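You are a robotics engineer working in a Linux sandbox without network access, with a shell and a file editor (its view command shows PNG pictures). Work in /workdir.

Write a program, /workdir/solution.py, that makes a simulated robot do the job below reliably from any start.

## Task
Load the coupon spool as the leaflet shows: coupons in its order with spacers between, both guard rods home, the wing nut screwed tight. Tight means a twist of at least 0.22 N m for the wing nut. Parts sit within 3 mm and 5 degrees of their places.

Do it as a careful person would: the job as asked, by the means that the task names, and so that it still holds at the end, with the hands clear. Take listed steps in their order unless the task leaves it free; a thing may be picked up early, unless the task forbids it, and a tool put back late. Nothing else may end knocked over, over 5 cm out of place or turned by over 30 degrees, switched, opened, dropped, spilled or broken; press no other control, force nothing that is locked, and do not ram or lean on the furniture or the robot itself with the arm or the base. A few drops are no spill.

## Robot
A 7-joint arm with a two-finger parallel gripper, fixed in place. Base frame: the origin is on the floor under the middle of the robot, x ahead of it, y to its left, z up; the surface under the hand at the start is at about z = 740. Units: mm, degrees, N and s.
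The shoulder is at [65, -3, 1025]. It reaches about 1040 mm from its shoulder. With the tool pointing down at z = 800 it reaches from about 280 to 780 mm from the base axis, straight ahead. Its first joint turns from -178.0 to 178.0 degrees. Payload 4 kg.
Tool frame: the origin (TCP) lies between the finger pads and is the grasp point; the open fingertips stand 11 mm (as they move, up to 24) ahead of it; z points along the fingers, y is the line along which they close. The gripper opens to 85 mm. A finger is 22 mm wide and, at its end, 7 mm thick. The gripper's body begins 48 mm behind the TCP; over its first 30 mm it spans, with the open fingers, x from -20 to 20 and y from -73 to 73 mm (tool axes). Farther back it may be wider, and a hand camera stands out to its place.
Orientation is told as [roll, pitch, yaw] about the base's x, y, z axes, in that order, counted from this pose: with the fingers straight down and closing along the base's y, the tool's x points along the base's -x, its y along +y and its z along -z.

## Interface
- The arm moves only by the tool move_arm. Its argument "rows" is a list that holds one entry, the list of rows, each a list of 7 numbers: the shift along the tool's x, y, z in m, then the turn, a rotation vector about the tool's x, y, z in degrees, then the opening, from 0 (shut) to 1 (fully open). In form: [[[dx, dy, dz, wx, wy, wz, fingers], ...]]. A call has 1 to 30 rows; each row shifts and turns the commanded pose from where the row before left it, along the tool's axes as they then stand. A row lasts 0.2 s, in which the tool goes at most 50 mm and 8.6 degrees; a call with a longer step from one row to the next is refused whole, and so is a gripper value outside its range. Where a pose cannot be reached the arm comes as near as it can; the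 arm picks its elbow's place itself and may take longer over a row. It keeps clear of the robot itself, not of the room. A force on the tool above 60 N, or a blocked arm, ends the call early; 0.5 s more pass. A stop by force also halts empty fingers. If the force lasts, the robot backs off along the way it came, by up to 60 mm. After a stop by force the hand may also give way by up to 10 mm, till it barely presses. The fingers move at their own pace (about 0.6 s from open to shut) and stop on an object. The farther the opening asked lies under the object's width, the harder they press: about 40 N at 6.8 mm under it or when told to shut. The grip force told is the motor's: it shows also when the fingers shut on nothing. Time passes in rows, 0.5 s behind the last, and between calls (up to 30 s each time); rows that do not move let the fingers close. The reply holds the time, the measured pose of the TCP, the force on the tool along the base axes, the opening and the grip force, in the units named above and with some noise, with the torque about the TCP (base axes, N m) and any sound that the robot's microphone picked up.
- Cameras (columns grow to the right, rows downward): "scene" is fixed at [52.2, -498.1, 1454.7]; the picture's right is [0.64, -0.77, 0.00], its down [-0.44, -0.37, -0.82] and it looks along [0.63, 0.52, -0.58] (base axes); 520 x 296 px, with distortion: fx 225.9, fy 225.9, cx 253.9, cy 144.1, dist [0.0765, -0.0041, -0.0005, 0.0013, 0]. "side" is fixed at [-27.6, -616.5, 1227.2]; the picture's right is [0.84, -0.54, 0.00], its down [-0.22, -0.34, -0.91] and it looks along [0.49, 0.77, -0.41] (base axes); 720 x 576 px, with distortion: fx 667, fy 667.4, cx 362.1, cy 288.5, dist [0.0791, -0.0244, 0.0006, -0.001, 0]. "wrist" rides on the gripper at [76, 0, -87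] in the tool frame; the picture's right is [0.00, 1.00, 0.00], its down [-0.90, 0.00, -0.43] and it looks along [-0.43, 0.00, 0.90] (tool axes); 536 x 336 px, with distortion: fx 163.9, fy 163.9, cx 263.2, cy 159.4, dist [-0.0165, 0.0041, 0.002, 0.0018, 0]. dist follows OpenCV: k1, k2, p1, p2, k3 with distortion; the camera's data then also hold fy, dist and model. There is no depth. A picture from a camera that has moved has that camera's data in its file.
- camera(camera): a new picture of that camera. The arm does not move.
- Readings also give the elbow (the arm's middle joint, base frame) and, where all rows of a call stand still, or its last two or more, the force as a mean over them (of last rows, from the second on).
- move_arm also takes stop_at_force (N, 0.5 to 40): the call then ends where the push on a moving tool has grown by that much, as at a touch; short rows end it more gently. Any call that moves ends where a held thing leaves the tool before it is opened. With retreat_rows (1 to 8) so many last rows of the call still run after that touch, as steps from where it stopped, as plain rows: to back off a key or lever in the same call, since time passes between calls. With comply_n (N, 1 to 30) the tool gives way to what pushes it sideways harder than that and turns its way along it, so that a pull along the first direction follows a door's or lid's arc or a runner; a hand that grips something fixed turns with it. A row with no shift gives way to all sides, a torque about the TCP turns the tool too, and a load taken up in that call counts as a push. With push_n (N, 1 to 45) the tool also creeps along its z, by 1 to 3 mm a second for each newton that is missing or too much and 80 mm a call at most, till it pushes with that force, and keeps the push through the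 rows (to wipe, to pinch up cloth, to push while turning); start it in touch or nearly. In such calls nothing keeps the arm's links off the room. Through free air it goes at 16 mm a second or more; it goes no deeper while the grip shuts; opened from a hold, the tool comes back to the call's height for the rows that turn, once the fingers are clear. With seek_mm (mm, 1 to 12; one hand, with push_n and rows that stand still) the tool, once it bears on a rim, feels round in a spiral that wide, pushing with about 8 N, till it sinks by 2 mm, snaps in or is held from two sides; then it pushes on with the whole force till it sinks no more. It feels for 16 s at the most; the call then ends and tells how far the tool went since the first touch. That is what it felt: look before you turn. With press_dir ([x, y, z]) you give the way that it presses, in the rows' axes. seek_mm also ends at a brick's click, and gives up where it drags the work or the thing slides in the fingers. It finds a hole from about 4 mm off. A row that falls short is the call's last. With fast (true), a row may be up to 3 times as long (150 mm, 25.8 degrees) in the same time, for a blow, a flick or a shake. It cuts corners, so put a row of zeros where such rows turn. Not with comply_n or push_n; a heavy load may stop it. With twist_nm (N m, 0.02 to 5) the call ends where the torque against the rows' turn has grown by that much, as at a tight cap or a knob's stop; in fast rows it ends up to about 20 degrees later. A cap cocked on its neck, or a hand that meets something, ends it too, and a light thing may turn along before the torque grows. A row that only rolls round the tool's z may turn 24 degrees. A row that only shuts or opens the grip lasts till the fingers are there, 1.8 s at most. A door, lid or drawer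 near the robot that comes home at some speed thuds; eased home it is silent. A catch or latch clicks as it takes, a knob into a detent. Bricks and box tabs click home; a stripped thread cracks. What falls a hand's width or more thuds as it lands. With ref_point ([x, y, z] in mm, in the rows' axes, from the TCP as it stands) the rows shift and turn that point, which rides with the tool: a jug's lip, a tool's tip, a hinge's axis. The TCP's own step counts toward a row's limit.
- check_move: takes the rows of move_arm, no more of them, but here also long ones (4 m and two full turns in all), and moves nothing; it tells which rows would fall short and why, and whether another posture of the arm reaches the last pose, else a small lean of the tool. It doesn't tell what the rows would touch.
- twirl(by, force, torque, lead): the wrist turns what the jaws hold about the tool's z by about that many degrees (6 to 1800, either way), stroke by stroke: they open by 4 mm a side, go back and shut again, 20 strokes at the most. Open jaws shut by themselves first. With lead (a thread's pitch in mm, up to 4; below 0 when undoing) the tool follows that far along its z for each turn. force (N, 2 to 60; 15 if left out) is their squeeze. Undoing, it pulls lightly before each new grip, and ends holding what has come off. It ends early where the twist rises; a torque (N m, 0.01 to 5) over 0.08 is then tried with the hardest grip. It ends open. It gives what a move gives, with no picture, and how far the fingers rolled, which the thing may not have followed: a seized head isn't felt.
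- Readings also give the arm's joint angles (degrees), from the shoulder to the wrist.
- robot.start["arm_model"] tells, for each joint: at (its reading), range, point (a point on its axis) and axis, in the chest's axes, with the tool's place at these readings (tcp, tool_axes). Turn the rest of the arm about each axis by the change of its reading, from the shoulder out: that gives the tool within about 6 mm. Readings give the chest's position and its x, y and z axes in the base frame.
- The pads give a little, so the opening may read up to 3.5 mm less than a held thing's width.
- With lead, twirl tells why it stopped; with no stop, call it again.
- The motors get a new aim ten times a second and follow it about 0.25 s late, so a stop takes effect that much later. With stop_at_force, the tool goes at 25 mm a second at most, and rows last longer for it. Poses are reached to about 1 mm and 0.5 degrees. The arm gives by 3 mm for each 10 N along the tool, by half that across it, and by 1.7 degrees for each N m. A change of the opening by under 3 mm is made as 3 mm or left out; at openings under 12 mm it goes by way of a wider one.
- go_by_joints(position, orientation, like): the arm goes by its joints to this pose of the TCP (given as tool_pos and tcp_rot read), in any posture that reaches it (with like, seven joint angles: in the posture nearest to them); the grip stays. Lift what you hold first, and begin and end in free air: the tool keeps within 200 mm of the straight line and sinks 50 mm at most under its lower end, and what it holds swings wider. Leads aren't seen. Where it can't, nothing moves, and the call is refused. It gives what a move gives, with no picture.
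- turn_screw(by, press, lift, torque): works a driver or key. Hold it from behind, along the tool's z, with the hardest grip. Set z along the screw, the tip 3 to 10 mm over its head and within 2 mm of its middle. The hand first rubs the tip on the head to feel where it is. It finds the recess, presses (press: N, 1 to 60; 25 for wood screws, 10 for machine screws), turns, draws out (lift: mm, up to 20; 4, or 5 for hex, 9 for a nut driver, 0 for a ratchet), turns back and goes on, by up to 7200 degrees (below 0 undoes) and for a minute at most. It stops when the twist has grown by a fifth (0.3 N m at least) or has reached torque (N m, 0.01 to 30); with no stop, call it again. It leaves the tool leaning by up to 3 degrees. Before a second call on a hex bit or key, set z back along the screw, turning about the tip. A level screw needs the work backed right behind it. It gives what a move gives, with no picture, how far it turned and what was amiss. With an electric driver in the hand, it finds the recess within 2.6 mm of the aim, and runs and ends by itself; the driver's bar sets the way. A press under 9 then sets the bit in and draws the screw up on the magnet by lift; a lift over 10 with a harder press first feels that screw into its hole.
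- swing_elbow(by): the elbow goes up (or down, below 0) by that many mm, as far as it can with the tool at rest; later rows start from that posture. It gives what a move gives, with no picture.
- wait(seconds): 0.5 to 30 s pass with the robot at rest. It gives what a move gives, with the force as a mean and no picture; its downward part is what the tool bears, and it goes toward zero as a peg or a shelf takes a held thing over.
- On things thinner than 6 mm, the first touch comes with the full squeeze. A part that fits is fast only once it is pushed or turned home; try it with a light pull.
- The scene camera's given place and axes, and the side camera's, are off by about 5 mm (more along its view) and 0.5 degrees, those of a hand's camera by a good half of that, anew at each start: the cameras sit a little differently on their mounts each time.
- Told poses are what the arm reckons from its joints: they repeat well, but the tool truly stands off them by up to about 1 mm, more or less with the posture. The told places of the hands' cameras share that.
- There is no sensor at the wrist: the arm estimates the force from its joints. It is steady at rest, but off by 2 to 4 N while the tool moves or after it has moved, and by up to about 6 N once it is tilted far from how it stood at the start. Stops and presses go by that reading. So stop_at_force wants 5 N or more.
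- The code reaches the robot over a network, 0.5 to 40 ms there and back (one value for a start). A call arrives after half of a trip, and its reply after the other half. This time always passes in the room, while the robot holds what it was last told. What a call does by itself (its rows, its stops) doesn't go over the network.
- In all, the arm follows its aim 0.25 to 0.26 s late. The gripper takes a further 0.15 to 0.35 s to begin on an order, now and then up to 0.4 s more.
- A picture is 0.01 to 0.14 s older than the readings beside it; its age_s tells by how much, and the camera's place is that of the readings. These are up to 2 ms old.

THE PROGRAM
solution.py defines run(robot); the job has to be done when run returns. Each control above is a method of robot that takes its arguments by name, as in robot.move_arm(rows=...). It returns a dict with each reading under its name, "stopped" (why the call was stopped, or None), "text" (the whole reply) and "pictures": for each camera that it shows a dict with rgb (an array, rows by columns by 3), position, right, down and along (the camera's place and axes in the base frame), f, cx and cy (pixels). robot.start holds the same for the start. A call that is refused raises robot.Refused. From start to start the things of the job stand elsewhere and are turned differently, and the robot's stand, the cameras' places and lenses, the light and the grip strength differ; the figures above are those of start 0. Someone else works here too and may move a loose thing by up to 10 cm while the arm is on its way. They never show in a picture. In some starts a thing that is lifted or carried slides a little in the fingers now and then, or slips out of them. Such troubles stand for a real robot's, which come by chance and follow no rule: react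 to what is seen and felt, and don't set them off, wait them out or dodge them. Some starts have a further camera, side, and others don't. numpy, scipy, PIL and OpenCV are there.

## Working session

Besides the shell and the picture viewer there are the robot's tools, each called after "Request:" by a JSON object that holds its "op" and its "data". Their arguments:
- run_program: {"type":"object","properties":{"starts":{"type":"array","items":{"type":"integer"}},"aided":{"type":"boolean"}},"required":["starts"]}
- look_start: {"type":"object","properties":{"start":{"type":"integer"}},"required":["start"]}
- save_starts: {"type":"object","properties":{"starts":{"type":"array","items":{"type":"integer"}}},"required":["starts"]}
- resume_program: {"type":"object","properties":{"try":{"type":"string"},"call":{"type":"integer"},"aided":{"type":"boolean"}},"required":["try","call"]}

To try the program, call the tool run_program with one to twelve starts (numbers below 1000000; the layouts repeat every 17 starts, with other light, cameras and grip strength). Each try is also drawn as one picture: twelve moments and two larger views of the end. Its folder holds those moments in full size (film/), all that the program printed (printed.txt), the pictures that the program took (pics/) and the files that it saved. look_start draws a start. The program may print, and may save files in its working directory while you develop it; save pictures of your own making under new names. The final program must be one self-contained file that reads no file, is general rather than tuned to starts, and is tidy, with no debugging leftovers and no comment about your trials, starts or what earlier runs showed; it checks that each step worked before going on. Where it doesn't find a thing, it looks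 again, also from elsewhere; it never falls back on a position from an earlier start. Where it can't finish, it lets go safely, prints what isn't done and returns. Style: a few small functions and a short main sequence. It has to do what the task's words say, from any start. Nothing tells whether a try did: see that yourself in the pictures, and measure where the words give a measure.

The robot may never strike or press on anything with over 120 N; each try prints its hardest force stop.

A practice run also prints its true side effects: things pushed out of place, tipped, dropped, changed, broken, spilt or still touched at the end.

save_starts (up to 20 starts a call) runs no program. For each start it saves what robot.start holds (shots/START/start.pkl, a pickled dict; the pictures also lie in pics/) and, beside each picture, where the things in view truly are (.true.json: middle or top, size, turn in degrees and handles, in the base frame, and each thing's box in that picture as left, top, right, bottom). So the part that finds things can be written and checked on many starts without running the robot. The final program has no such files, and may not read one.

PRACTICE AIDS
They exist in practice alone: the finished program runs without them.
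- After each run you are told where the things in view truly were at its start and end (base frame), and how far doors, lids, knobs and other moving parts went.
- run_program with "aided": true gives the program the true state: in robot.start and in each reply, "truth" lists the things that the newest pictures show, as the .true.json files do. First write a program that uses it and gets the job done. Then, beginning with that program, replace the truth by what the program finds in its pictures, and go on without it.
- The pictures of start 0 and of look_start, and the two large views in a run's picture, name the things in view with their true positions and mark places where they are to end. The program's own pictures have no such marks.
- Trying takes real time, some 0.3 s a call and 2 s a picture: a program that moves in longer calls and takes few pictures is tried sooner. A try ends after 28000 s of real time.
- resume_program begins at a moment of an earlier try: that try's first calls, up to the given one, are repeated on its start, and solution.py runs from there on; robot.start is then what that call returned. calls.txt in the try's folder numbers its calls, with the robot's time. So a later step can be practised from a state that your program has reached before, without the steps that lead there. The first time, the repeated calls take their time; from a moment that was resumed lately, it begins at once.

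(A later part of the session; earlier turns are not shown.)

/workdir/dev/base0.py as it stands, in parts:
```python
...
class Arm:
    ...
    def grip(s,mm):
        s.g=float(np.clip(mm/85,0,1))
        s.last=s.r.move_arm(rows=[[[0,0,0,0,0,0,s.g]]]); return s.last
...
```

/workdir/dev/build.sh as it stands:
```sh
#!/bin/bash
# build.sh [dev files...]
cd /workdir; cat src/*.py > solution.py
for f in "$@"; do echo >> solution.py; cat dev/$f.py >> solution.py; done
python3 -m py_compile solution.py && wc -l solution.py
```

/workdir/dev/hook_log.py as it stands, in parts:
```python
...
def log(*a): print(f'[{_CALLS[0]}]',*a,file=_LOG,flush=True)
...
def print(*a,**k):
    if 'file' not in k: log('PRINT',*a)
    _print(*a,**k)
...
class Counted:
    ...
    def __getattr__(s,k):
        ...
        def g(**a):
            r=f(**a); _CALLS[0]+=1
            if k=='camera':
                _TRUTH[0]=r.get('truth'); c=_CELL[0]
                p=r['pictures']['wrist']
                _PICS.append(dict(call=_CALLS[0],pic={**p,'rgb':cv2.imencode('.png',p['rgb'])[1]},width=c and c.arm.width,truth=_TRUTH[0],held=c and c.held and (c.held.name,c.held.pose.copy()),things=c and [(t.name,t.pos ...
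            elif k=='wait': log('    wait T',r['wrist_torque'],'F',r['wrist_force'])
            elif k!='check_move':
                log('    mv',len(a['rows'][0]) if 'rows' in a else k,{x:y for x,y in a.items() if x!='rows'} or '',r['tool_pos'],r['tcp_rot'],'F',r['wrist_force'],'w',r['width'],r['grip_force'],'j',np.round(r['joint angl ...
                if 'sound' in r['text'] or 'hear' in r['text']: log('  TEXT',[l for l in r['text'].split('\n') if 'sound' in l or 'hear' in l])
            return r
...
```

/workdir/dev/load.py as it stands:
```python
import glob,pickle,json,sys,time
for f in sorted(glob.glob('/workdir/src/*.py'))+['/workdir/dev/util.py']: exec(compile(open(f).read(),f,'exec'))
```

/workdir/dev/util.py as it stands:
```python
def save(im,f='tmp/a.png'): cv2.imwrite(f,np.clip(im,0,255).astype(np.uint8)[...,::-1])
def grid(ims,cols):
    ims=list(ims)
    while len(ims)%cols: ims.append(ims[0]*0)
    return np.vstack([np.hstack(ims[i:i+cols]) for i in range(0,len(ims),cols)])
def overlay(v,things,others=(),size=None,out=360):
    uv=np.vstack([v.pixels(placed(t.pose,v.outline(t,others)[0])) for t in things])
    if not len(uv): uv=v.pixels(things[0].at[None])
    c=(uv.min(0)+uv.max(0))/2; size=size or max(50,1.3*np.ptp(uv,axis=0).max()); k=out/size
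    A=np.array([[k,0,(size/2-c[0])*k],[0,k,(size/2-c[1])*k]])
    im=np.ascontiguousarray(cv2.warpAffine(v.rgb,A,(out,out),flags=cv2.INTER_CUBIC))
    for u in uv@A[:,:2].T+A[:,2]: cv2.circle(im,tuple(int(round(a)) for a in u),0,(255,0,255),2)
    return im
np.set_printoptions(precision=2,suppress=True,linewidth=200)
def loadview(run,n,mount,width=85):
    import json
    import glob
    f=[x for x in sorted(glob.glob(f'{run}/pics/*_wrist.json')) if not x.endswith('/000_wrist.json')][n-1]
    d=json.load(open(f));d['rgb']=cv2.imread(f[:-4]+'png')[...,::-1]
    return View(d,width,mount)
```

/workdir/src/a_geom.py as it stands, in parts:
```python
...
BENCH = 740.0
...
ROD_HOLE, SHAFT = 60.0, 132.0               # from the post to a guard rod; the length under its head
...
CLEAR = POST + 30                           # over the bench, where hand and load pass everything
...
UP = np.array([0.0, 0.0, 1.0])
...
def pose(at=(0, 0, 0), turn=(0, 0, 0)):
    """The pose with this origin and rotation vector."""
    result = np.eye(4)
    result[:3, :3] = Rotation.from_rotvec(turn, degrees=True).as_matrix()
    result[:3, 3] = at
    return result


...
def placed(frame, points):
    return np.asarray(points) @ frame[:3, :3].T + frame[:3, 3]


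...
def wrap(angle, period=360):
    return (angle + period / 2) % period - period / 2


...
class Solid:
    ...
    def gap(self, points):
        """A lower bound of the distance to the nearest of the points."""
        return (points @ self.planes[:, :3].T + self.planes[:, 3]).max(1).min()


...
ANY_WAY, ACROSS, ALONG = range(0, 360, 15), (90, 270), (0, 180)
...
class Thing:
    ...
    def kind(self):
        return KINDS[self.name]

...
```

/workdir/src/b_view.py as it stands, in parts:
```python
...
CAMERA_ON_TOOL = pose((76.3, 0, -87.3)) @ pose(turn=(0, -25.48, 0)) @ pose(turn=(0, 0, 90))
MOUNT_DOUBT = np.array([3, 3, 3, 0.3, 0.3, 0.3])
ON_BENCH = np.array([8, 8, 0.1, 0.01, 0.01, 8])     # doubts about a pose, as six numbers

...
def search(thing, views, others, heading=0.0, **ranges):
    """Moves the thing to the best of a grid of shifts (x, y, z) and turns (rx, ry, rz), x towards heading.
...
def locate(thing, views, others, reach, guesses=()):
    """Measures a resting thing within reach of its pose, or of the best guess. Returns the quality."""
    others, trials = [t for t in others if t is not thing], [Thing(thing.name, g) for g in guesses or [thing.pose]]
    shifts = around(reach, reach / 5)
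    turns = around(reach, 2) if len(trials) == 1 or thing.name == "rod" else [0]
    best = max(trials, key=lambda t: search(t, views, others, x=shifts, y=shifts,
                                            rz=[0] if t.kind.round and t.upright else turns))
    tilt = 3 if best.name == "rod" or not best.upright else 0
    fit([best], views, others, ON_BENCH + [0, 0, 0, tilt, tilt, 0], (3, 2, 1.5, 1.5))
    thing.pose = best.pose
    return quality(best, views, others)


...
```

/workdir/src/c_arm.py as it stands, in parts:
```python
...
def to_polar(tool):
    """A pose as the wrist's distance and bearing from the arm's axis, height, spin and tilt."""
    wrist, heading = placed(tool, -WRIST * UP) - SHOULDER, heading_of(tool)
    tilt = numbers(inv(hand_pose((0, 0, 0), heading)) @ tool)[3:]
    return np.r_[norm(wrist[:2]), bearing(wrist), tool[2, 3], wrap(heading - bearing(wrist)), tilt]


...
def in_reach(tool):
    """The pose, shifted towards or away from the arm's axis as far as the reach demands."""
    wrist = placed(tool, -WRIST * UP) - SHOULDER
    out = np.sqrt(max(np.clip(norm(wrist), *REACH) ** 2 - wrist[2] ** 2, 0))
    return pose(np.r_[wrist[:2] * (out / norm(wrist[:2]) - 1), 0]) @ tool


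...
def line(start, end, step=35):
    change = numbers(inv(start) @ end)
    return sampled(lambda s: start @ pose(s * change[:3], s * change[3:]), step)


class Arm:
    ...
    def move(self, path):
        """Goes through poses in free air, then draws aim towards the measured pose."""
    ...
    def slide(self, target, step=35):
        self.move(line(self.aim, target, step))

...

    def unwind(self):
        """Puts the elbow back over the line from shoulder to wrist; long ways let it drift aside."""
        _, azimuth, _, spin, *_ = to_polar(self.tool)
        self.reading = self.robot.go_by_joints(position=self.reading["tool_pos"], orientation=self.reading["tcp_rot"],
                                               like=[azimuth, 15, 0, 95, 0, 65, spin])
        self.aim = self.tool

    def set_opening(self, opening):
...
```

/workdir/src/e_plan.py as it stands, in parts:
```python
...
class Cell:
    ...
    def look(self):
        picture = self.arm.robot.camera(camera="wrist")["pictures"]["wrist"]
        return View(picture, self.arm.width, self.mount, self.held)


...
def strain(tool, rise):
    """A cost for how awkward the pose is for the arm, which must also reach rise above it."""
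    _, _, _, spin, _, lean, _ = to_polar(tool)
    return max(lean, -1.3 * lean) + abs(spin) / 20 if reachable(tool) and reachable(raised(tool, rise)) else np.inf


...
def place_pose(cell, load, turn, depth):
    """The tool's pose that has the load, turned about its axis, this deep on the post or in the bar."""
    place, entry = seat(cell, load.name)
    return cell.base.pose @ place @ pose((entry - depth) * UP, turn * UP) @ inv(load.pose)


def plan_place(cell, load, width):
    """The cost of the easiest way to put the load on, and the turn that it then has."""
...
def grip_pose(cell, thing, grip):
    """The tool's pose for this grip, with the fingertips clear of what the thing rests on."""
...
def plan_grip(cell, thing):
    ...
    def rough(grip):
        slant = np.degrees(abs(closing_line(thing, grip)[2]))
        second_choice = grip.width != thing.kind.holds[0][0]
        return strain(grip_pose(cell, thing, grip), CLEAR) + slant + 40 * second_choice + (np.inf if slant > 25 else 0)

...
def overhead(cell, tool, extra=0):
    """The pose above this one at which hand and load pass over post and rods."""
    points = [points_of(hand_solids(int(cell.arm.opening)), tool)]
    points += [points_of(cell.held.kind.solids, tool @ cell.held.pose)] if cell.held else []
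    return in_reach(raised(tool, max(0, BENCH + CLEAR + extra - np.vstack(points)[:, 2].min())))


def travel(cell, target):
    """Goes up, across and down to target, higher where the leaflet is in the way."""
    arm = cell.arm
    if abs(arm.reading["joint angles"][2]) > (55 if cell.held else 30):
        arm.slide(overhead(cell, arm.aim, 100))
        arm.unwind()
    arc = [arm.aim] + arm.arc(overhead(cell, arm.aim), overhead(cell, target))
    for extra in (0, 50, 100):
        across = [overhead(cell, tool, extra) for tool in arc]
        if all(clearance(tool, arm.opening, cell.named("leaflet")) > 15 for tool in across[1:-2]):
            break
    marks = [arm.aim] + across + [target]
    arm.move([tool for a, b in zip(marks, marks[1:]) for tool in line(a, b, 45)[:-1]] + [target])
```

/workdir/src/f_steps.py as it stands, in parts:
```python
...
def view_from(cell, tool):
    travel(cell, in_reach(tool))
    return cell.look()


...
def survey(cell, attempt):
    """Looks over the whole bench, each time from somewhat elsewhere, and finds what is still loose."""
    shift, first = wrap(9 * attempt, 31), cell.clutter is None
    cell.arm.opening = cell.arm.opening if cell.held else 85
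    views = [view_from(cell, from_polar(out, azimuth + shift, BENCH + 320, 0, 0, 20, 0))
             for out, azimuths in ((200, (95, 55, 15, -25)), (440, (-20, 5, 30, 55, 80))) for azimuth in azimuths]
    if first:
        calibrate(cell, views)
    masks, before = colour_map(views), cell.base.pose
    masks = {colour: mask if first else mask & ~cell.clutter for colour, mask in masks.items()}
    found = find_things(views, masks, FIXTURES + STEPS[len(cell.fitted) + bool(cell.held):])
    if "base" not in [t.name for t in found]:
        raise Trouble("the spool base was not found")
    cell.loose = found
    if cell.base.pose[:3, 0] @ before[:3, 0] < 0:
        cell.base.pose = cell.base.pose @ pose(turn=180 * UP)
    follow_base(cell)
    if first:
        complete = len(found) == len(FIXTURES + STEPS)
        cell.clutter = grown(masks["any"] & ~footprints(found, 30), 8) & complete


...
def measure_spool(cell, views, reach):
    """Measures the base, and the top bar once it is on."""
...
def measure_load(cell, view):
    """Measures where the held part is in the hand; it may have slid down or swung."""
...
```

View /workdir/tmp/a.png

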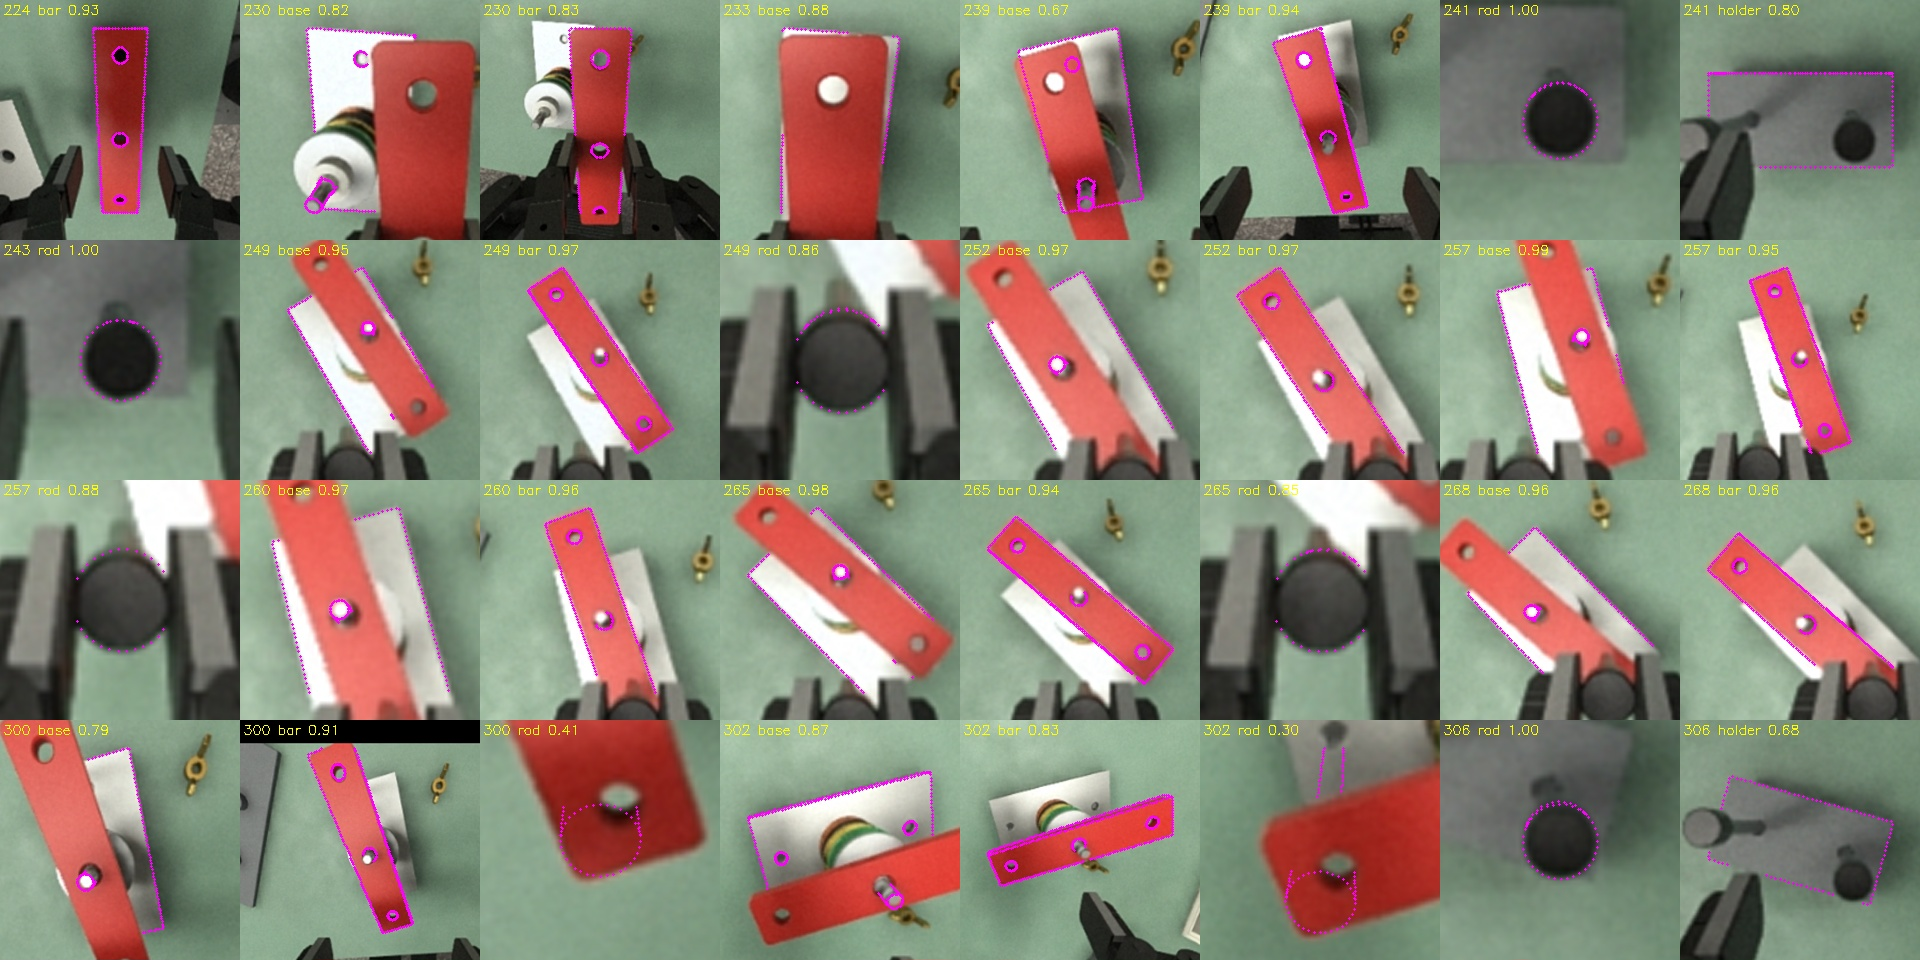

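```bash
cd /workdir && awk '/^\[27[1-9]\]|^\[3[1-6][0-9]\]/' runs/021_start1/log.txt | grep -v "mv 1[01] " | cut -c1-190 | head -70; echo; awk '/> fit_part rod/{f=1} f' runs/021_start2/log.txt | cut -c1-200 | head -50; python3 -c "
import pickle;d=pickle.load(open('shots/0/start.pkl','rb'));print([j['range'] for j in d['arm_model']['joints']] if 'joints' in d['arm_model'] else d['arm_model'])"
```

```text
[271]     mv 3  [434.2, 314.3, 1038.0] [-2.9, 29.4, -172.2] F [0.7, 1.4, -1.8] w 16.1 22.0 j [80, 11, 35, 106, 14, 41, -47] t 388.6 
[271] < lower False
[271] > put_back
[272]     mv 19  [766.9, 212.8, 948.5] [-1.4, 25.1, -162.4] F [2.0, 0.4, -0.9] w 16.1 22.7 j [25, 47, 21, 60, -24, 51, 15] t 392.9 
[273] > let_go
[274]     mv 1  [767.6, 212.2, 904.2] [-1.4, 25.2, -162.4] F [1.0, 0.2, 0.2] w 28.1 0.0 j [25, 49, 19, 64, -24, 45, 17] t 396.4 
[275]     mv 4  [767.5, 212.5, 934.0] [-1.4, 25.2, -162.4] F [0.5, 2.0, -0.5] w 28.1 0.1 j [25, 48, 20, 61, -24, 49, 16] t 397.7 
[275] PRINT Trouble with the rod: the rod would not go on
[276]     mv 1  [767.5, 212.5, 934.0] [-1.4, 25.2, -162.4] F [0.5, 2.2, -0.5] w 30.7 0.1 j [25, 48, 20, 61, -24, 49, 16] t 398.9 
[276] > survey 1
[277]     mv 30  [-1.9, 313.7, 1055.9] [0.1, 20.4, -78.5] F [1.4, 3.0, 0.3] w 85.2 0.2 j [94, -12, -5, 119, -2, 53, 3] t 405.5 
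[278]     mv 4  [-3.5, 311.3, 1055.9] [0.0, 20.4, -78.6] F [1.1, 1.8, 0.2] w 85.2 0.0 j [94, -12, -5, 119, -2, 53, 3] t 406.2 
[278] PRINT Trouble with the rod: the arm fell short of its aim
[278] > survey 2
[279]     mv 7  [103.6, 304.1, 1060.0] [0.3, 20.4, -98.1] F [-0.3, 2.6, 0.8] w 85.2 0.0 j [84, -14, 1, 120, 1, 54, -1] t 408.2 
[310]     mv 7 {'stop_at_force': 7} [765.4, 204.7, 904.2] [-0.1, 24.1, -145.7] F [0.3, 2.5, 0.2] w 31.9 0.1 j [25, 51, 28, 62, -40, 53, 44] t 458.7 
[311]     mv 1  [765.2, 205.9, 904.2] [0.1, 23.8, -145.6] F [0.4, 1.6, -0.1] w 15.6 33.4 j [25, 52, 29, 61, -40, 54, 43] t 459.8 
[312]     mv 5  [764.8, 204.8, 950.0] [0.3, 23.8, -145.5] F [0.7, 1.1, -1.5] w 15.6 33.2 j [25, 49, 30, 57, -38, 59, 40] t 461.3 
[312] > line_up
[313]     mv 20  [388.9, 344.8, 1056.3] [-0.2, 28.1, -156.3] F [1.2, 2.0, -1.5] w 15.6 33.5 j [78, 7, 26, 105, 14, 45, -37] t 466.5 
[314]   q base 0.98 at [468.41 369.93 739.94] tilt 0.0 yaw -125.7 err [ 0.41  0.93 -0.31] true tilt 0 yaw 54.0 
[314]   q bar 0.91 at [468.53 370.46 864.84] tilt 0.0 yaw -120.8 err [ 0.53  0.46 -1.15] true tilt 0 yaw -121.0 
[314]   q rod 0.71 at [ 397.61  349.06 1029.37] tilt 2.4 yaw -81.0 err [-5.06 -2.14  0.42] true tilt 6 yaw 97.0 HELD
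[315]     mv 3  [435.2, 311.6, 1056.1] [0.2, 27.5, -156.1] F [1.8, 1.5, 0.3] w 15.6 33.1 j [70, 8, 28, 103, 8, 44, -24] t 467.9 
[316]     mv 3  [434.7, 311.8, 1041.6] [0.2, 27.5, -156.1] F [0.1, 0.7, -1.6] w 15.6 33.4 j [70, 9, 28, 105, 8, 41, -24] t 469.0 
[317]   q base 0.96 at [468.35 370.15 739.94] tilt 0.0 yaw -125.9 err [ 0.35  1.15 -0.31] true tilt 0 yaw 54.0 
[317]   q bar 0.94 at [468.8  370.5  864.83] tilt 0.0 yaw -120.8 err [ 0.8   0.5  -1.16] true tilt 0 yaw -121.0 
[318]     mv 2  [434.7, 312.0, 1038.1] [0.2, 27.5, -156.1] F [0.2, 0.9, 0.1] w 15.6 32.8 j [70, 9, 28, 106, 8, 40, -24] t 470.2 
[318] < line_up 45
[318] > lower 45
[319]     mv 28 {'stop_at_force': 8} [435.0, 313.3, 1024.4] [0.3, 27.8, -156.0] F [0.0, 1.1, 0.6] w 15.6 32.8 j [69, 10, 27, 108, 8, 37, -25] t 472.5 STOP stopped in row 6: the force on the 
[320]     mv 3  [434.6, 312.4, 1037.5] [-0.1, 27.4, -156.2] F [1.3, 1.0, -1.9] w 15.6 33.0 j [69, 9, 27, 106, 7, 40, -24] t 473.7 
[320] < lower False
[320] > line_up
[321]     mv 7  [391.5, 344.4, 1054.3] [0.0, 27.4, -156.2] F [0.3, 1.4, -0.7] w 15.6 32.7 j [75, 8, 23, 104, 14, 46, -36] t 475.6 
[322]   q base 0.94 at [468.73 369.73 739.94] tilt 0.0 yaw -125.5 err [ 0.73  0.73 -0.31] true tilt 0 yaw 54.0 
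[322]   q bar 0.92 at [468.82 370.28 864.82] tilt 0.0 yaw -119.3 err [ 0.82  0.28 -1.17] true tilt 0 yaw -119.0 
[322]   q rod 0.72 at [ 400.47  347.86 1028.2 ] tilt 2.8 yaw -81.0 err [-5.14 -1.06  1.26] true tilt 5 yaw 98.0 HELD
[323]     mv 3  [437.5, 310.0, 1054.0] [-0.3, 27.7, -155.9] F [1.0, 2.2, -0.7] w 15.6 32.9 j [66, 8, 24, 104, 8, 43, -23] t 477.0 
[324]     mv 3  [436.7, 310.3, 1039.5] [-0.3, 27.7, -155.9] F [1.5, 1.3, -0.2] w 15.6 33.1 j [66, 9, 24, 106, 7, 40, -23] t 478.1 
[325]   q base 0.92 at [468.43 370.04 739.93] tilt 0.0 yaw -125.8 err [ 0.43  1.04 -0.32] true tilt 0 yaw 54.0 
[325]   q bar 0.94 at [468.99 370.38 864.81] tilt 0.0 yaw -119.3 err [ 0.99  0.38 -1.18] true tilt 0 yaw -119.0 
[326]     mv 2  [437.7, 310.4, 1036.4] [-0.8, 27.0, -156.6] F [1.4, 1.3, -0.9] w 15.6 32.9 j [65, 9, 24, 106, 6, 40, -23] t 479.3 
[326] < line_up 45
[326] > lower 45
[327]     mv 28 {'stop_at_force': 8} [437.8, 311.3, 1023.7] [-0.8, 27.5, -156.6] F [0.3, 0.2, 1.7] w 15.6 32.9 j [65, 10, 24, 108, 6, 37, -23] t 481.6 STOP stopped in row 5: the force on the
[328]     mv 3  [437.7, 310.7, 1036.9] [-0.9, 27.4, -156.6] F [-0.2, 0.8, -2.4] w 15.6 33.7 j [65, 9, 24, 106, 7, 40, -23] t 482.8 
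[328] < lower False
[328] > line_up
[329]     mv 13  [396.7, 352.7, 1054.4] [3.0, 25.9, 145.1] F [1.6, 1.1, -1.8] w 15.6 32.5 j [82, 29, 34, 75, 10, 81, -89] t 485.9 
[330]   q base 0.92 at [468.59 369.66 739.93] tilt 0.0 yaw -125.5 err [ 0.59  0.66 -0.32] true tilt 0 yaw 54.0 
[330]   q bar 0.96 at [469.06 369.98 864.81] tilt 0.0 yaw -118.2 err [ 1.06 -0.02 -1.18] true tilt 0 yaw -118.0 
[330]   q rod 0.51 at [ 402.58  346.99 1027.14] tilt 3.3 yaw -141.0 err [-3.52  5.22  1.24] true tilt 4 yaw 38.0 HELD
[330]   q rod 0.71 at [ 403.14  346.31 1026.22] tilt 2.6 yaw -141.1 err [0.39 0.74 0.28] true tilt 4 yaw 38.0 HELD
[331]     mv 3  [445.0, 316.7, 1057.2] [1.1, 20.3, 144.7] F [0.3, -1.2, -3.2] w 15.6 32.6 j [72, 27, 33, 76, 6, 77, -79] t 487.3 
[332]     mv 3  [443.9, 316.9, 1043.0] [1.2, 20.3, 145.1] F [2.0, 1.1, -0.9] w 15.6 32.7 j [72, 27, 32, 79, 6, 75, -79] t 488.4 
[333]   q base 0.96 at [468.52 369.76 739.92] tilt 0.0 yaw -125.8 err [ 0.52  0.76 -0.33] true tilt 0 yaw 54.0 
[333]   q bar 0.96 at [469.2  369.85 864.79] tilt 0.0 yaw -118.3 err [ 1.2  -0.15 -1.2 ] true tilt 0 yaw -118.0 
[334]     mv 2  [444.9, 316.0, 1040.3] [1.2, 20.3, 144.6] F [0.8, 1.4, -1.4] w 15.6 32.8 j [72, 27, 32, 79, 6, 75, -80] t 489.7 
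[334] < line_up 345
[334] > lower 345
[335]     mv 29 {'stop_at_force': 8} [436.5, 319.7, 908.6] [1.1, 20.3, 144.6] F [1.4, -0.5, 0.6] w 15.6 33.0 j [72, 35, 30, 93, 4, 54, -85] t 496.7 STOP stopped in row 29: the force on the t
[335] < lower True
[335] > let_go
[336]     mv 1  [436.5, 319.7, 908.5] [1.1, 20.3, 144.6] F [1.8, 0.0, -0.5] w 28.3 0.1 j [72, 35, 30, 93, 4, 54, -85] t 497.9 
[337]     mv 4  [436.3, 320.1, 938.9] [1.0, 20.3, 144.6] F [0.8, 0.0, -1.2] w 28.3 0.1 j [72, 32, 31, 91, 5, 59, -84] t 499.2 
[337] > confirm rod
[338]     mv 4  [436.5, 319.7, 1039.8] [0.9, 20.3, 144.6] F [2.1, 0.2, -1.5] w 85.2 0.1 j [72, 27, 31, 80, 7, 74, -82] t 500.6 
[339]     mv go_by_joints {'position': [436.5, 319.7, 1039.8], 'orientation': [0.9, 20.3, 144.6], 'like': [np.float64(52.92240205537146), 15, 0, 95, 0, 65, np.float64(-88.63466673343419)]} [
[340]     mv 14  [440.7, 317.5, 939.4] [0.0, 0.0, -140.2] F [2.3, 1.7, 1.1] w 85.2 0.2 j [34, 31, -8, 85, 5, 64, -4] t 505.4 

[236] > fit_part rod False
[236] > pick rod
[236] > plan_grip rod
[236] < plan_grip Grip(width=16, middle=9, depth=7, way=345, lean=16)
[237]     mv 11  [707.2, -197.6, 947.0] [0.2, 15.9, 164.2] F [0.6, 1.1, 1.1] w 55.9 0.0 j [-16, 43, 2, 62, -2, 58, 2] t 355.7 
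[238]   q rod 0.95 at [ 712.04 -199.31  875.97] tilt 3.2 yaw -91.1 err [-0.78  0.21  0.06] true tilt 1 yaw 90.0 
[238]   q holder 0.81 at [ 709.33 -226.86  739.98] tilt 0.0 yaw -89.8 err [ 1.33  0.14 -0.02] true tilt 0 yaw -90.0 
[239]     mv 2  [708.1, -197.8, 936.7] [0.2, 15.9, 164.2] F [1.1, 0.6, 0.6] w 32.0 0.0 j [-16, 44, 2, 63, -2, 57, 2] t 357.2 
[240]   q rod 0.89 at [ 712.06 -199.44  875.96] tilt 3.3 yaw -91.2 err [-0.94  0.12  0.06] true tilt 1 yaw 90.0 
[241]     mv 2  [708.0, -198.2, 932.1] [0.2, 15.9, 163.7] F [1.3, 0.2, 1.3] w 32.0 0.0 j [-16, 44, 2, 64, -2, 56, 2] t 358.2 
[242]     mv 7 {'stop_at_force': 7} [707.8, -198.3, 903.7] [0.2, 15.9, 163.7] F [1.8, 0.8, 1.3] w 32.0 0.1 j [-16, 46, 2, 66, -2, 52, 2] t 360.1 
[243]     mv 1  [707.7, -198.9, 904.1] [-0.3, 16.0, 163.5] F [0.4, 0.4, 0.7] w 15.6 31.5 j [-17, 46, 2, 66, -2, 52, 2] t 361.3 
[244]     mv 5  [708.0, -198.4, 948.8] [-0.3, 16.0, 163.5] F [1.0, 0.8, -1.2] w 15.6 31.3 j [-17, 43, 2, 62, -2, 59, 2] t 362.8 
[244] > line_up
[245]     mv 12  [675.4, -42.5, 1057.5] [1.8, 18.6, -179.0] F [2.6, 0.5, 0.1] w 15.6 31.5 j [-5, 29, -2, 68, 1, 64, 4] t 365.8 
[246]   q base 0.97 at [634.78  20.29 740.19] tilt 0.0 yaw -14.7 err [ 0.74  1.24 -0.06] true tilt 0 yaw 166.0 
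[246]   q bar 0.94 at [635.21  18.99 865.14] tilt 0.0 yaw -10.5 err [ 1.21 -0.02 -0.85] true tilt 0 yaw -11.0 
[246]   q rod 0.78 at [ 680.92  -43.43 1027.65] tilt 1.1 yaw -74.3 err [ 0.31 -0.43 -2.34] true tilt 2 yaw 107.0 HELD
[247]     mv 3  [691.6, 13.7, 1058.5] [2.2, 17.8, -179.3] F [1.8, -0.2, 0.4] w 15.6 31.6 j [2, 32, -1, 63, 4, 67, -3] t 367.1 
[248]     mv 3  [691.8, 12.5, 1044.8] [2.3, 17.8, -179.3] F [1.5, 2.4, 0.4] w 15.6 31.8 j [2, 32, -1, 65, 4, 65, -3] t 368.2 
[249]   q base 0.91 at [634.56  20.08 740.19] tilt 0.0 yaw -14.4 err [ 0.52  1.03 -0.06] true tilt 0 yaw 166.0 
[249]   q bar 0.96 at [635.43  19.57 865.13] tilt 0.0 yaw -11.2 err [ 1.43  0.57 -0.86] true tilt 0 yaw -11.0 
[250]     mv 2  [692.0, 12.6, 1041.8] [2.1, 17.5, -178.9] F [2.0, 0.0, 0.2] w 15.6 31.8 j [2, 33, -1, 65, 4, 65, -3] t 369.4 
[250] < line_up 300
[250] > lower 300
[251]     mv 29 {'stop_at_force': 8} [690.3, 9.2, 905.7] [2.2, 17.5, -179.0] F [1.1, 0.4, 1.3] w 15.6 31.2 j [2, 39, -1, 80, 4, 44, -4] t 376.4 
[251] < lower True
[251] > let_go
[252]     mv 1  [690.3, 9.2, 905.8] [2.2, 17.5, -179.0] F [1.2, 0.4, 1.7] w 28.3 0.0 j [2, 39, -1, 80, 4, 44, -4] t 377.5 
[253]     mv 4  [690.4, 9.5, 936.0] [2.1, 17.6, -178.9] F [0.8, 0.4, -2.0] w 28.3 0.1 j [1, 37, -1, 78, 4, 48, -4] t 378.8 
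[253] > confirm rod
[254]     mv 7  [694.2, 7.9, 939.3] [0.1, 0.0, -179.2] F [2.4, -0.1, 0.2] w 85.1 0.0 j [0, 50, -2, 48, 1, 82, 0] t 380.8 
[255]   q base 0.76 at [634.29  18.7  740.19] tilt 0.0 yaw -14.1 err [ 0.25 -0.35 -0.06] true tilt 0 yaw 166.0 
[255]   q bar 0.69 at [635.32  18.79 865.13] tilt 0.0 yaw -10.0 err [ 1.31 -0.21 -0.86] true tilt 2 yaw -10.0 
[255]   q rod 0.87 at [694.76   8.34 875.14] tilt 2.6 yaw -14.2 err [-0.11 -0.44 -1.8 ] true tilt 2 yaw 106.0 
[255] < confirm True
[255] > fit_part rod False
[255] > pick rod
[255] > plan_grip rod
[255] < plan_grip Grip(width=16, middle=9, depth=7, way=345, lean=16)
[256]     mv 11  [707.0, -256.9, 947.0] [-0.1, 16.0, 163.9] F [1.6, -0.6, 1.3] w 56.4 0.1 j [-22, 46, 0, 56, -3, 61, 8] t 384.2 
[257]   q rod 0.93 at [ 711.97 -259.2   875.97] tilt 3.6 yaw -91.2 err [-1.36  0.36  0.09] true tilt 1 yaw 90.0 
[257]   q holder 0.83 at [ 709.37 -226.69  739.98] tilt 0.0 yaw -90.5 err [ 1.37  0.31 -0.02] true tilt 0 yaw -90.0 
[258]     mv 2  [707.6, -258.2, 936.7] [-0.1, 16.0, 163.9] F [1.1, 0.2, 1.0] w 32.4 0.1 j [-22, 47, 0, 57, -3, 60, 8] t 385.8 
[259]   q rod 0.91 at [ 711.63 -259.09  875.97] tilt 4.2 yaw -90.9 err [-2.17  0.86  0.13] true tilt 1 yaw 90.0 
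[260]     mv 2  [707.9, -258.4, 932.3] [-0.1, 16.0, 163.9] F [1.9, 0.2, 1.2] w 32.4 0.0 j [-22, 47, 0, 58, -3, 59, 8] t 386.8 
[261]     mv 7 {'stop_at_force': 7} [707.6, -258.6, 904.1] [-0.1, 15.9, 163.9] F [0.7, -0.1, 1.7] w 32.4 0.0 j [-22, 48, 0, 60, -3, 55, 8] t 388.7 
[262]     mv 1  [707.5, -258.7, 904.3] [-0.1, 16.0, 163.9] F [0.7, -0.1, 1.8] w 15.6 31.8 j [-22, 48, 0, 60, -3, 55, 8] t 390.5 
[263]     mv 5  [707.4, -258.4, 946.8] [-0.1, 16.0, 163.9] F [1.3, 0.9, 0.3] w 7.1 0.0 j [-22, 46, 1, 56, -3, 61, 8] t 391.7 STOP stopped in row 4: the held thing left the tool; the commanded pose is 
[263] PRINT Trouble with the rod: the arm was stopped: stopped in row 4: the held thing left the tool; the commanded pose is now the measured one
{'at': [59.05, 15.54, 1.14, 81.46, -0.38, 82.99, 122.1], 'range': [[-175.0, 175.0], [-126.0, 126.0], [-175.0, 175.0], [2.0, 145.0], [-175.0, 175.0], [-117.0, 117.0], [-175.0, 175.0]], 'point': [[60.0, 0.0, -128.4], [64.6, -2.8, 0.0], [99.1, 42.3, 202.7], [122.6, 94.0, 405.4], [227.1, 272.6, 379.9], [282.8, 361.8, 367.0], [282.5, 362.1, 199.6]], 'axis': [[0.0, 0.0, 1.0], [-0.8576, 0.5143, 0.0], [-0.1378, -0.2297, -0.9635], [-0.8476, 0.5306, -0.0053], [-0.5272, -0.841, 0.1218], [-0.8472, 0.5313, 0.0012], [0.0009, -0.0009, 1.0]], 'slides': [False, False, False, False, False, False, False], 'tcp': [282.4, 362.2, 57.5], 'tool_axes': [[-1.0, -0.0002, 0.0009], [-0.0002, 1.0, 0.0009], [-0.0009, 0.0009, -1.0]]}
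```

```bash
cd /workdir
cat > dev/sub.py <<'EOF'
def sub(f,a,b,n=1):
    f='/workdir/src/'+f+'.py' if '/' not in f else f
    s=open(f).read(); assert s.count(a)>=1,(f,a); open(f,'w').write(s.replace(a,b,n))
def fn(f,name,new,indent=''):
    """replace function name in file f by text new"""
    import re
    f='/workdir/src/'+f+'.py'; s=open(f).read()
    m=re.search(rf'^{indent}def {name}\(.*?(?=\n+(?:{indent}\S|\S|\Z)(?<!\n {{{len(indent)+1}}}))',s,re.S|re.M)
    lines=s[m.start():].split('\n'); k=1
    while k<len(lines) and (not lines[k].strip() or lines[k].startswith(indent+' ')): k+=1
    while not lines[k-1].strip(): k-=1
    open(f,'w').write(s[:m.start()]+new.strip('\n')+'\n'+'\n'.join(lines[k:]))
EOF
python3 - <<'EOF'
exec(open('/workdir/dev/sub.py').read())
fn('c_arm','unwind','''
    def unwind(self):
        """Swings the elbow back over the line from shoulder to wrist; long ways let it drift aside."""
        turn, pitch, swivel, *_ = self.reading["joint angles"]
        if abs(swivel) > 18 and abs(pitch) > 12 and abs(turn - to_polar(self.tool)[1]) < 70:
            self.reading = self.robot.swing_elbow(by=100)
''','    ')
sub('e_plan','''    if abs(arm.reading["joint angles"][2]) > (55 if cell.held else 30):
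        arm.slide(overhead(cell, arm.aim, 100))
        arm.unwind()
''','')
sub('f_steps','''    travel(cell, in_reach(tool))
    return cell.look()''','''    travel(cell, in_reach(tool))
    cell.arm.unwind()
    return cell.look()''')
sub('b_view','[8, 8, 0.1, 0.01, 0.01, 8]','[8, 8, 0.01, 0.01, 0.01, 8]')
sub('b_view','''    tilt = 3 if best.name == "rod" or not best.upright else 0
''','''    tilt = 0 if best.upright else 3
''')
sub('f_steps','shift, first = wrap(9 * attempt, 31)','shift, first = -(7 * attempt % 16)')
sub('e_plan','''        return strain(grip_pose(cell, thing, grip), CLEAR) + slant + 40 * second_choice + (np.inf if slant > 25 else 0)''',
'''        hides_shaft = thing.name == "rod" and thing.upright and grip.lean > 16
        return np.inf if slant > 25 or hides_shaft else (
            strain(grip_pose(cell, thing, grip), CLEAR) + slant + 40 * second_choice)''')
fn('f_steps','line_up','''
def beside(cell, tool):
    """A pose near this one at which the camera sees the held part against the bare bench."""
    tip = cell.held.pose @ pose(-SHAFT * UP * (cell.held.name == "rod"))

    def backdrop(pose_):
        eye, point = (pose_ @ CAMERA_ON_TOOL)[:3, 3], (pose_ @ tip)[:3, 3]
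        spot = point + (point - eye) * (point[2] - BENCH) / max(eye[2] - point[2], 20)
        sight = np.linspace(point, spot, 8)[3:]
        return min(s.gap(placed(inv(t.pose), sight)) for t in cell.things for s in t.kind.solids)

    shifts = [pose(turn=way * UP)[:3, 0] * far for far in (50, 75) for way in ANY_WAY[::2]]
    return max((in_reach(pose(shift) @ tool) for shift in shifts), key=lambda p: min(backdrop(p), 25))


def line_up(cell):
    """Brings the held part to just above its post or hole, measuring both. Returns its turn, or None."""
    arm, (_, turn) = cell.arm, plan_place(cell, cell.held, cell.grip.width)
    if turn is None:
        return None
    first = view_from(cell, beside(cell, overhead(cell, place_pose(cell, cell.held, turn, -22))))
    measure_spool(cell, [first], 8)
    if not measure_load(cell, first):
        return None
    arm.move(line(arm.aim, place_pose(cell, cell.held, turn, -22)))
    arm.slide(place_pose(cell, cell.held, turn, -8), 10)
    measure_spool(cell, [first, cell.look()], 2)
    arm.slide(place_pose(cell, cell.held, turn, -5))
    return turn
''')
EOF
cat >> dev/hook_log.py <<'EOF'
EOF
sed -i "s/            elif k!='check_move':/            elif k!='check_move':\n                if k=='swing_elbow' and 0: return r/" dev/hook_log.py
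dev/build.sh hook_log
```

```text
1132 solution.py
```

Request:
{"op": "run_program", "data": {"starts": [0,1,3,4], "aided": true}}

```text
start 0: the program ran to its end; ended at 848 s after 569 calls; force stops 0; side effects: none; picture: runs/022_start0/film.png
truly, at the start (base frame, mm): spool base middle [475.0, 111.0, 817.0], turned -95.0 degrees; copper disc coupon middle [442.0, 294.0, 764.0], turned 98.0 degrees; spool spacer middle [302.0, 62.0, 747.0], turned 104.0 degrees; scaled disc coupon middle [554.0, 397.0, 764.0], turned 98.0 degrees; spool spacer middle [364.0, 30.0, 747.0], turned 80.0 degrees; brass disc coupon middle [388.0, 373.0, 764.0], turned 98.0 degrees; spool spacer middle [283.0, -127.0, 747.0], turned 113.0 degrees; coated disc coupon middle [525.0, 305.0, 764.0], turned 98.0 degrees; spool spacer middle [288.0, -57.0, 747.0], turned 94.0 degrees; aluminium disc coupon middle [471.0, 385.0, 764.0], turned 98.0 degrees; spool spacer middle [424.0, -128.0, 747.0], turned -120.0 degrees; top bar middle [572.0, 23.0, 745.0], turned -94.0 degrees; guard rod middle [499.0, -121.0, 818.0], turned 80.0 degrees; guard rod middle [489.0, -180.0, 818.0], turned 80.0 degrees; wing nut middle [425.0, -26.0, 752.0], turned -6.0 degrees; coupon peg board middle [477.0, 342.0, 754.0], turned -82.0 degrees
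truly, at the end (base frame, mm): spool base middle [475.0, 111.0, 817.0], turned -95.0 degrees; copper disc coupon middle [474.0, 111.0, 773.0], turned 77.0 degrees; spool spacer middle [475.0, 111.0, 797.0], turned 105.0 degrees; scaled disc coupon middle [553.0, 396.0, 764.0], turned 99.0 degrees; spool spacer middle [474.0, 111.0, 835.0], turned 100.0 degrees; brass disc coupon middle [475.0, 111.0, 806.0], turned 70.0 degrees; spool spacer middle [475.0, 110.0, 816.0], turned 163.0 degrees; coated disc coupon middle [475.0, 110.0, 825.0], turned 82.0 degrees; spool spacer middle [475.0, 111.0, 783.0], turned 126.0 degrees; aluminium disc coupon middle [474.0, 111.0, 844.0], turned 71.0 degrees; spool spacer middle [475.0, 111.0, 854.0], turned 80.0 degrees; top bar middle [475.0, 111.0, 866.0], turned -76.0 degrees; guard rod middle [481.0, 52.0, 818.0], turned 105.0 degrees; guard rod middle [469.0, 170.0, 818.0], turned 126.0 degrees; wing nut middle [475.0, 111.0, 892.0], turned -83.0 degrees; coupon peg board middle [477.0, 342.0, 754.0], turned -82.0 degrees
Trouble with the scaled: the scaled would not go on
Trouble with the nut: the bar is not where it was
Trouble with the nut: the bar is not where it was
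Trouble with the nut: the bar is not where it was
Trouble with the nut: the bar is not where it was
Trouble with the nut: the bar is not where it was
Trouble with the nut: the bar is not where it was
Not done: tightening; the nut could not be done.

start 1: the program ran to its end; ended at 564 s after 377 calls; force stops 0; side effects: none; picture: runs/022_start1/film.png
truly, at the start (base frame, mm): spool base middle [468.0, 369.0, 817.0], turned 54.0 degrees; copper disc coupon middle [305.0, 532.0, 764.0], turned 104.0 degrees; spool spacer middle [487.0, 127.0, 747.0], turned 100.0 degrees; scaled disc coupon middle [406.0, 647.0, 764.0], turned 104.0 degrees; spool spacer middle [614.0, 225.0, 747.0], turned 105.0 degrees; brass disc coupon middle [243.0, 605.0, 764.0], turned 104.0 degrees; spool spacer middle [701.0, 122.0, 747.0], turned 148.0 degrees; coated disc coupon middle [387.0, 553.0, 764.0], turned 104.0 degrees; spool spacer middle [649.0, 277.0, 747.0], turned 143.0 degrees; aluminium disc coupon middle [325.0, 626.0, 764.0], turned 104.0 degrees; spool spacer middle [560.0, 279.0, 747.0], turned 159.0 degrees; top bar middle [381.0, 254.0, 745.0], turned 135.0 degrees; guard rod middle [754.0, 272.0, 818.0], turned 108.0 degrees; guard rod middle [772.0, 215.0, 818.0], turned 108.0 degrees; wing nut middle [576.0, 357.0, 752.0], turned 26.0 degrees; coupon peg board middle [335.0, 585.0, 754.0], turned -76.0 degrees
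truly, at the end (base frame, mm): spool base middle [468.0, 369.0, 817.0], turned 54.0 degrees; copper disc coupon middle [467.0, 370.0, 773.0], turned 84.0 degrees; spool spacer middle [468.0, 369.0, 783.0], turned 138.0 degrees; scaled disc coupon middle [468.0, 369.0, 792.0], turned 85.0 degrees; spool spacer middle [467.0, 369.0, 821.0], turned 128.0 degrees; brass disc coupon middle [468.0, 369.0, 811.0], turned 72.0 degrees; spool spacer middle [468.0, 370.0, 859.0], turned 174.0 degrees; coated disc coupon middle [467.0, 369.0, 830.0], turned 87.0 degrees; spool spacer middle [467.0, 369.0, 840.0], turned 139.0 degrees; aluminium disc coupon middle [468.0, 369.0, 849.0], turned 87.0 degrees; spool spacer middle [468.0, 370.0, 802.0], turned 166.0 degrees; top bar middle [468.0, 369.0, 871.0], turned -126.0 degrees; guard rod middle [754.0, 272.0, 818.0], turned 108.0 degrees; guard rod middle [772.0, 216.0, 818.0], turned 109.0 degrees; wing nut middle [576.0, 357.0, 752.0], turned 26.0 degrees; rod holder middle [761.0, 244.0, 760.0], turned -72.0 degrees
Trouble with the rod: the arm fell short of its aim
Trouble with the rod: the arm fell short of its aim
Trouble with the rod: the arm fell short of its aim
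Trouble with the rod: the arm fell short of its aim
Trouble with the rod: the arm fell short of its aim
Trouble with the rod: the arm fell short of its aim
Not done: rod, rod, nut, tightening; the rod could not be done.

start 3: the program ran to its end; ended at 1339 s after 1027 calls; force stops 0; side effects: none; picture: runs/022_start3/film.png
truly, at the start (base frame, mm): spool base middle [406.0, 428.0, 817.0], turned -136.0 degrees; copper disc coupon middle [149.0, 476.0, 764.0], turned 150.0 degrees; spool spacer middle [313.0, 133.0, 747.0], turned -68.0 degrees; scaled disc coupon middle [137.0, 628.0, 764.0], turned 150.0 degrees; spool spacer middle [397.0, 264.0, 747.0], turned 147.0 degrees; brass disc coupon middle [53.0, 483.0, 764.0], turned 150.0 degrees; spool spacer middle [518.0, 192.0, 747.0], turned -50.0 degrees; coated disc coupon middle [191.0, 549.0, 764.0], turned 150.0 degrees; spool spacer middle [444.0, 241.0, 747.0], turned 119.0 degrees; aluminium disc coupon middle [95.0, 555.0, 764.0], turned 150.0 degrees; spool spacer middle [406.0, 133.0, 747.0], turned -157.0 degrees; top bar middle [277.0, 301.0, 745.0], turned 93.0 degrees; guard rod middle [597.0, 279.0, 818.0], turned 163.0 degrees; guard rod middle [654.0, 262.0, 818.0], turned 163.0 degrees; wing nut middle [492.0, 361.0, 752.0], turned 25.0 degrees; rod holder middle [624.0, 269.0, 760.0], turned -17.0 degrees
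truly, at the end (base frame, mm): spool base middle [401.0, 429.0, 817.0], turned 87.0 degrees; copper disc coupon middle [401.0, 429.0, 773.0], turned -15.0 degrees; spool spacer middle [401.0, 428.0, 801.0], turned -180.0 degrees; scaled disc coupon middle [402.0, 428.0, 792.0], turned -32.0 degrees; spool spacer middle [401.0, 429.0, 820.0], turned 34.0 degrees; brass disc coupon middle [402.0, 429.0, 811.0], turned -33.0 degrees; spool spacer middle [402.0, 429.0, 858.0], turned -147.0 degrees; coated disc coupon middle [402.0, 429.0, 830.0], turned -20.0 degrees; spool spacer middle [401.0, 429.0, 839.0], turned -5.0 degrees; aluminium disc coupon middle [402.0, 429.0, 849.0], turned -34.0 degrees; spool spacer middle [402.0, 428.0, 783.0], turned 30.0 degrees; top bar middle [401.0, 429.0, 870.0], turned -96.0 degrees; guard rod middle [397.0, 369.0, 819.0], turned 48.0 degrees; guard rod middle [406.0, 488.0, 819.0], turned 40.0 degrees; wing nut middle [401.0, 429.0, 887.0], turned 133.0 degrees; leaflet middle [536.0, 638.0, 873.0], turned -39.0 degrees
Trouble with the spacer: the spacer is not where it was
Trouble with the nut: the base is not where it was
Trouble with the nut: the base is not where it was
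Trouble with the nut: the base is not where it was
Trouble with the nut: the base is not where it was
Trouble with the nut: the base is not where it was
Trouble with the nut: the base is not where it was
Not done: tightening; the nut could not be done.

start 4: the program ran to its end; ended at 953 s after 706 calls; force stops 0; side effects: none; picture: runs/022_start4/film.png
truly, at the start (base frame, mm): spool base middle [561.0, 392.0, 817.0], turned -123.0 degrees; copper disc coupon middle [288.0, 478.0, 764.0], turned 120.0 degrees; spool spacer middle [438.0, 220.0, 747.0], turned -108.0 degrees; scaled disc coupon middle [353.0, 617.0, 764.0], turned 120.0 degrees; spool spacer middle [493.0, 144.0, 747.0], turned 111.0 degrees; brass disc coupon middle [208.0, 531.0, 764.0], turned 120.0 degrees; spool spacer middle [553.0, 111.0, 747.0], turned 102.0 degrees; coated disc coupon middle [360.0, 521.0, 764.0], turned 120.0 degrees; spool spacer middle [546.0, 166.0, 747.0], turned 141.0 degrees; aluminium disc coupon middle [281.0, 574.0, 764.0], turned 120.0 degrees; spool spacer middle [574.0, 222.0, 747.0], turned 155.0 degrees; top bar middle [410.0, 417.0, 745.0], turned 41.0 degrees; guard rod middle [695.0, 209.0, 818.0], turned 116.0 degrees; guard rod middle [721.0, 155.0, 818.0], turned 116.0 degrees; wing nut middle [668.0, 348.0, 752.0], turned 9.0 degrees; coupon peg board middle [302.0, 537.0, 754.0], turned -60.0 degrees
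truly, at the end (base frame, mm): spool base middle [560.0, 392.0, 817.0], turned -123.0 degrees; copper disc coupon middle [560.0, 392.0, 773.0], turned 102.0 degrees; spool spacer middle [560.0, 392.0, 783.0], turned -113.0 degrees; scaled disc coupon middle [561.0, 392.0, 792.0], turned 74.0 degrees; spool spacer middle [561.0, 393.0, 802.0], turned 133.0 degrees; brass disc coupon middle [560.0, 392.0, 811.0], turned 75.0 degrees; spool spacer middle [560.0, 391.0, 820.0], turned 101.0 degrees; coated disc coupon middle [560.0, 392.0, 830.0], turned 103.0 degrees; spool spacer middle [561.0, 392.0, 839.0], turned 152.0 degrees; aluminium disc coupon middle [560.0, 392.0, 849.0], turned 73.0 degrees; spool spacer middle [561.0, 392.0, 858.0], turned 151.0 degrees; top bar middle [561.0, 392.0, 870.0], turned 54.0 degrees; guard rod middle [527.0, 343.0, 820.0], turned 129.0 degrees; guard rod middle [594.0, 441.0, 820.0], turned 143.0 degrees; wing nut middle [560.0, 392.0, 887.0], turned -60.0 degrees; leaflet middle [693.0, 653.0, 873.0], turned -45.0 degrees
The spool is loaded and its nut is tight.
```

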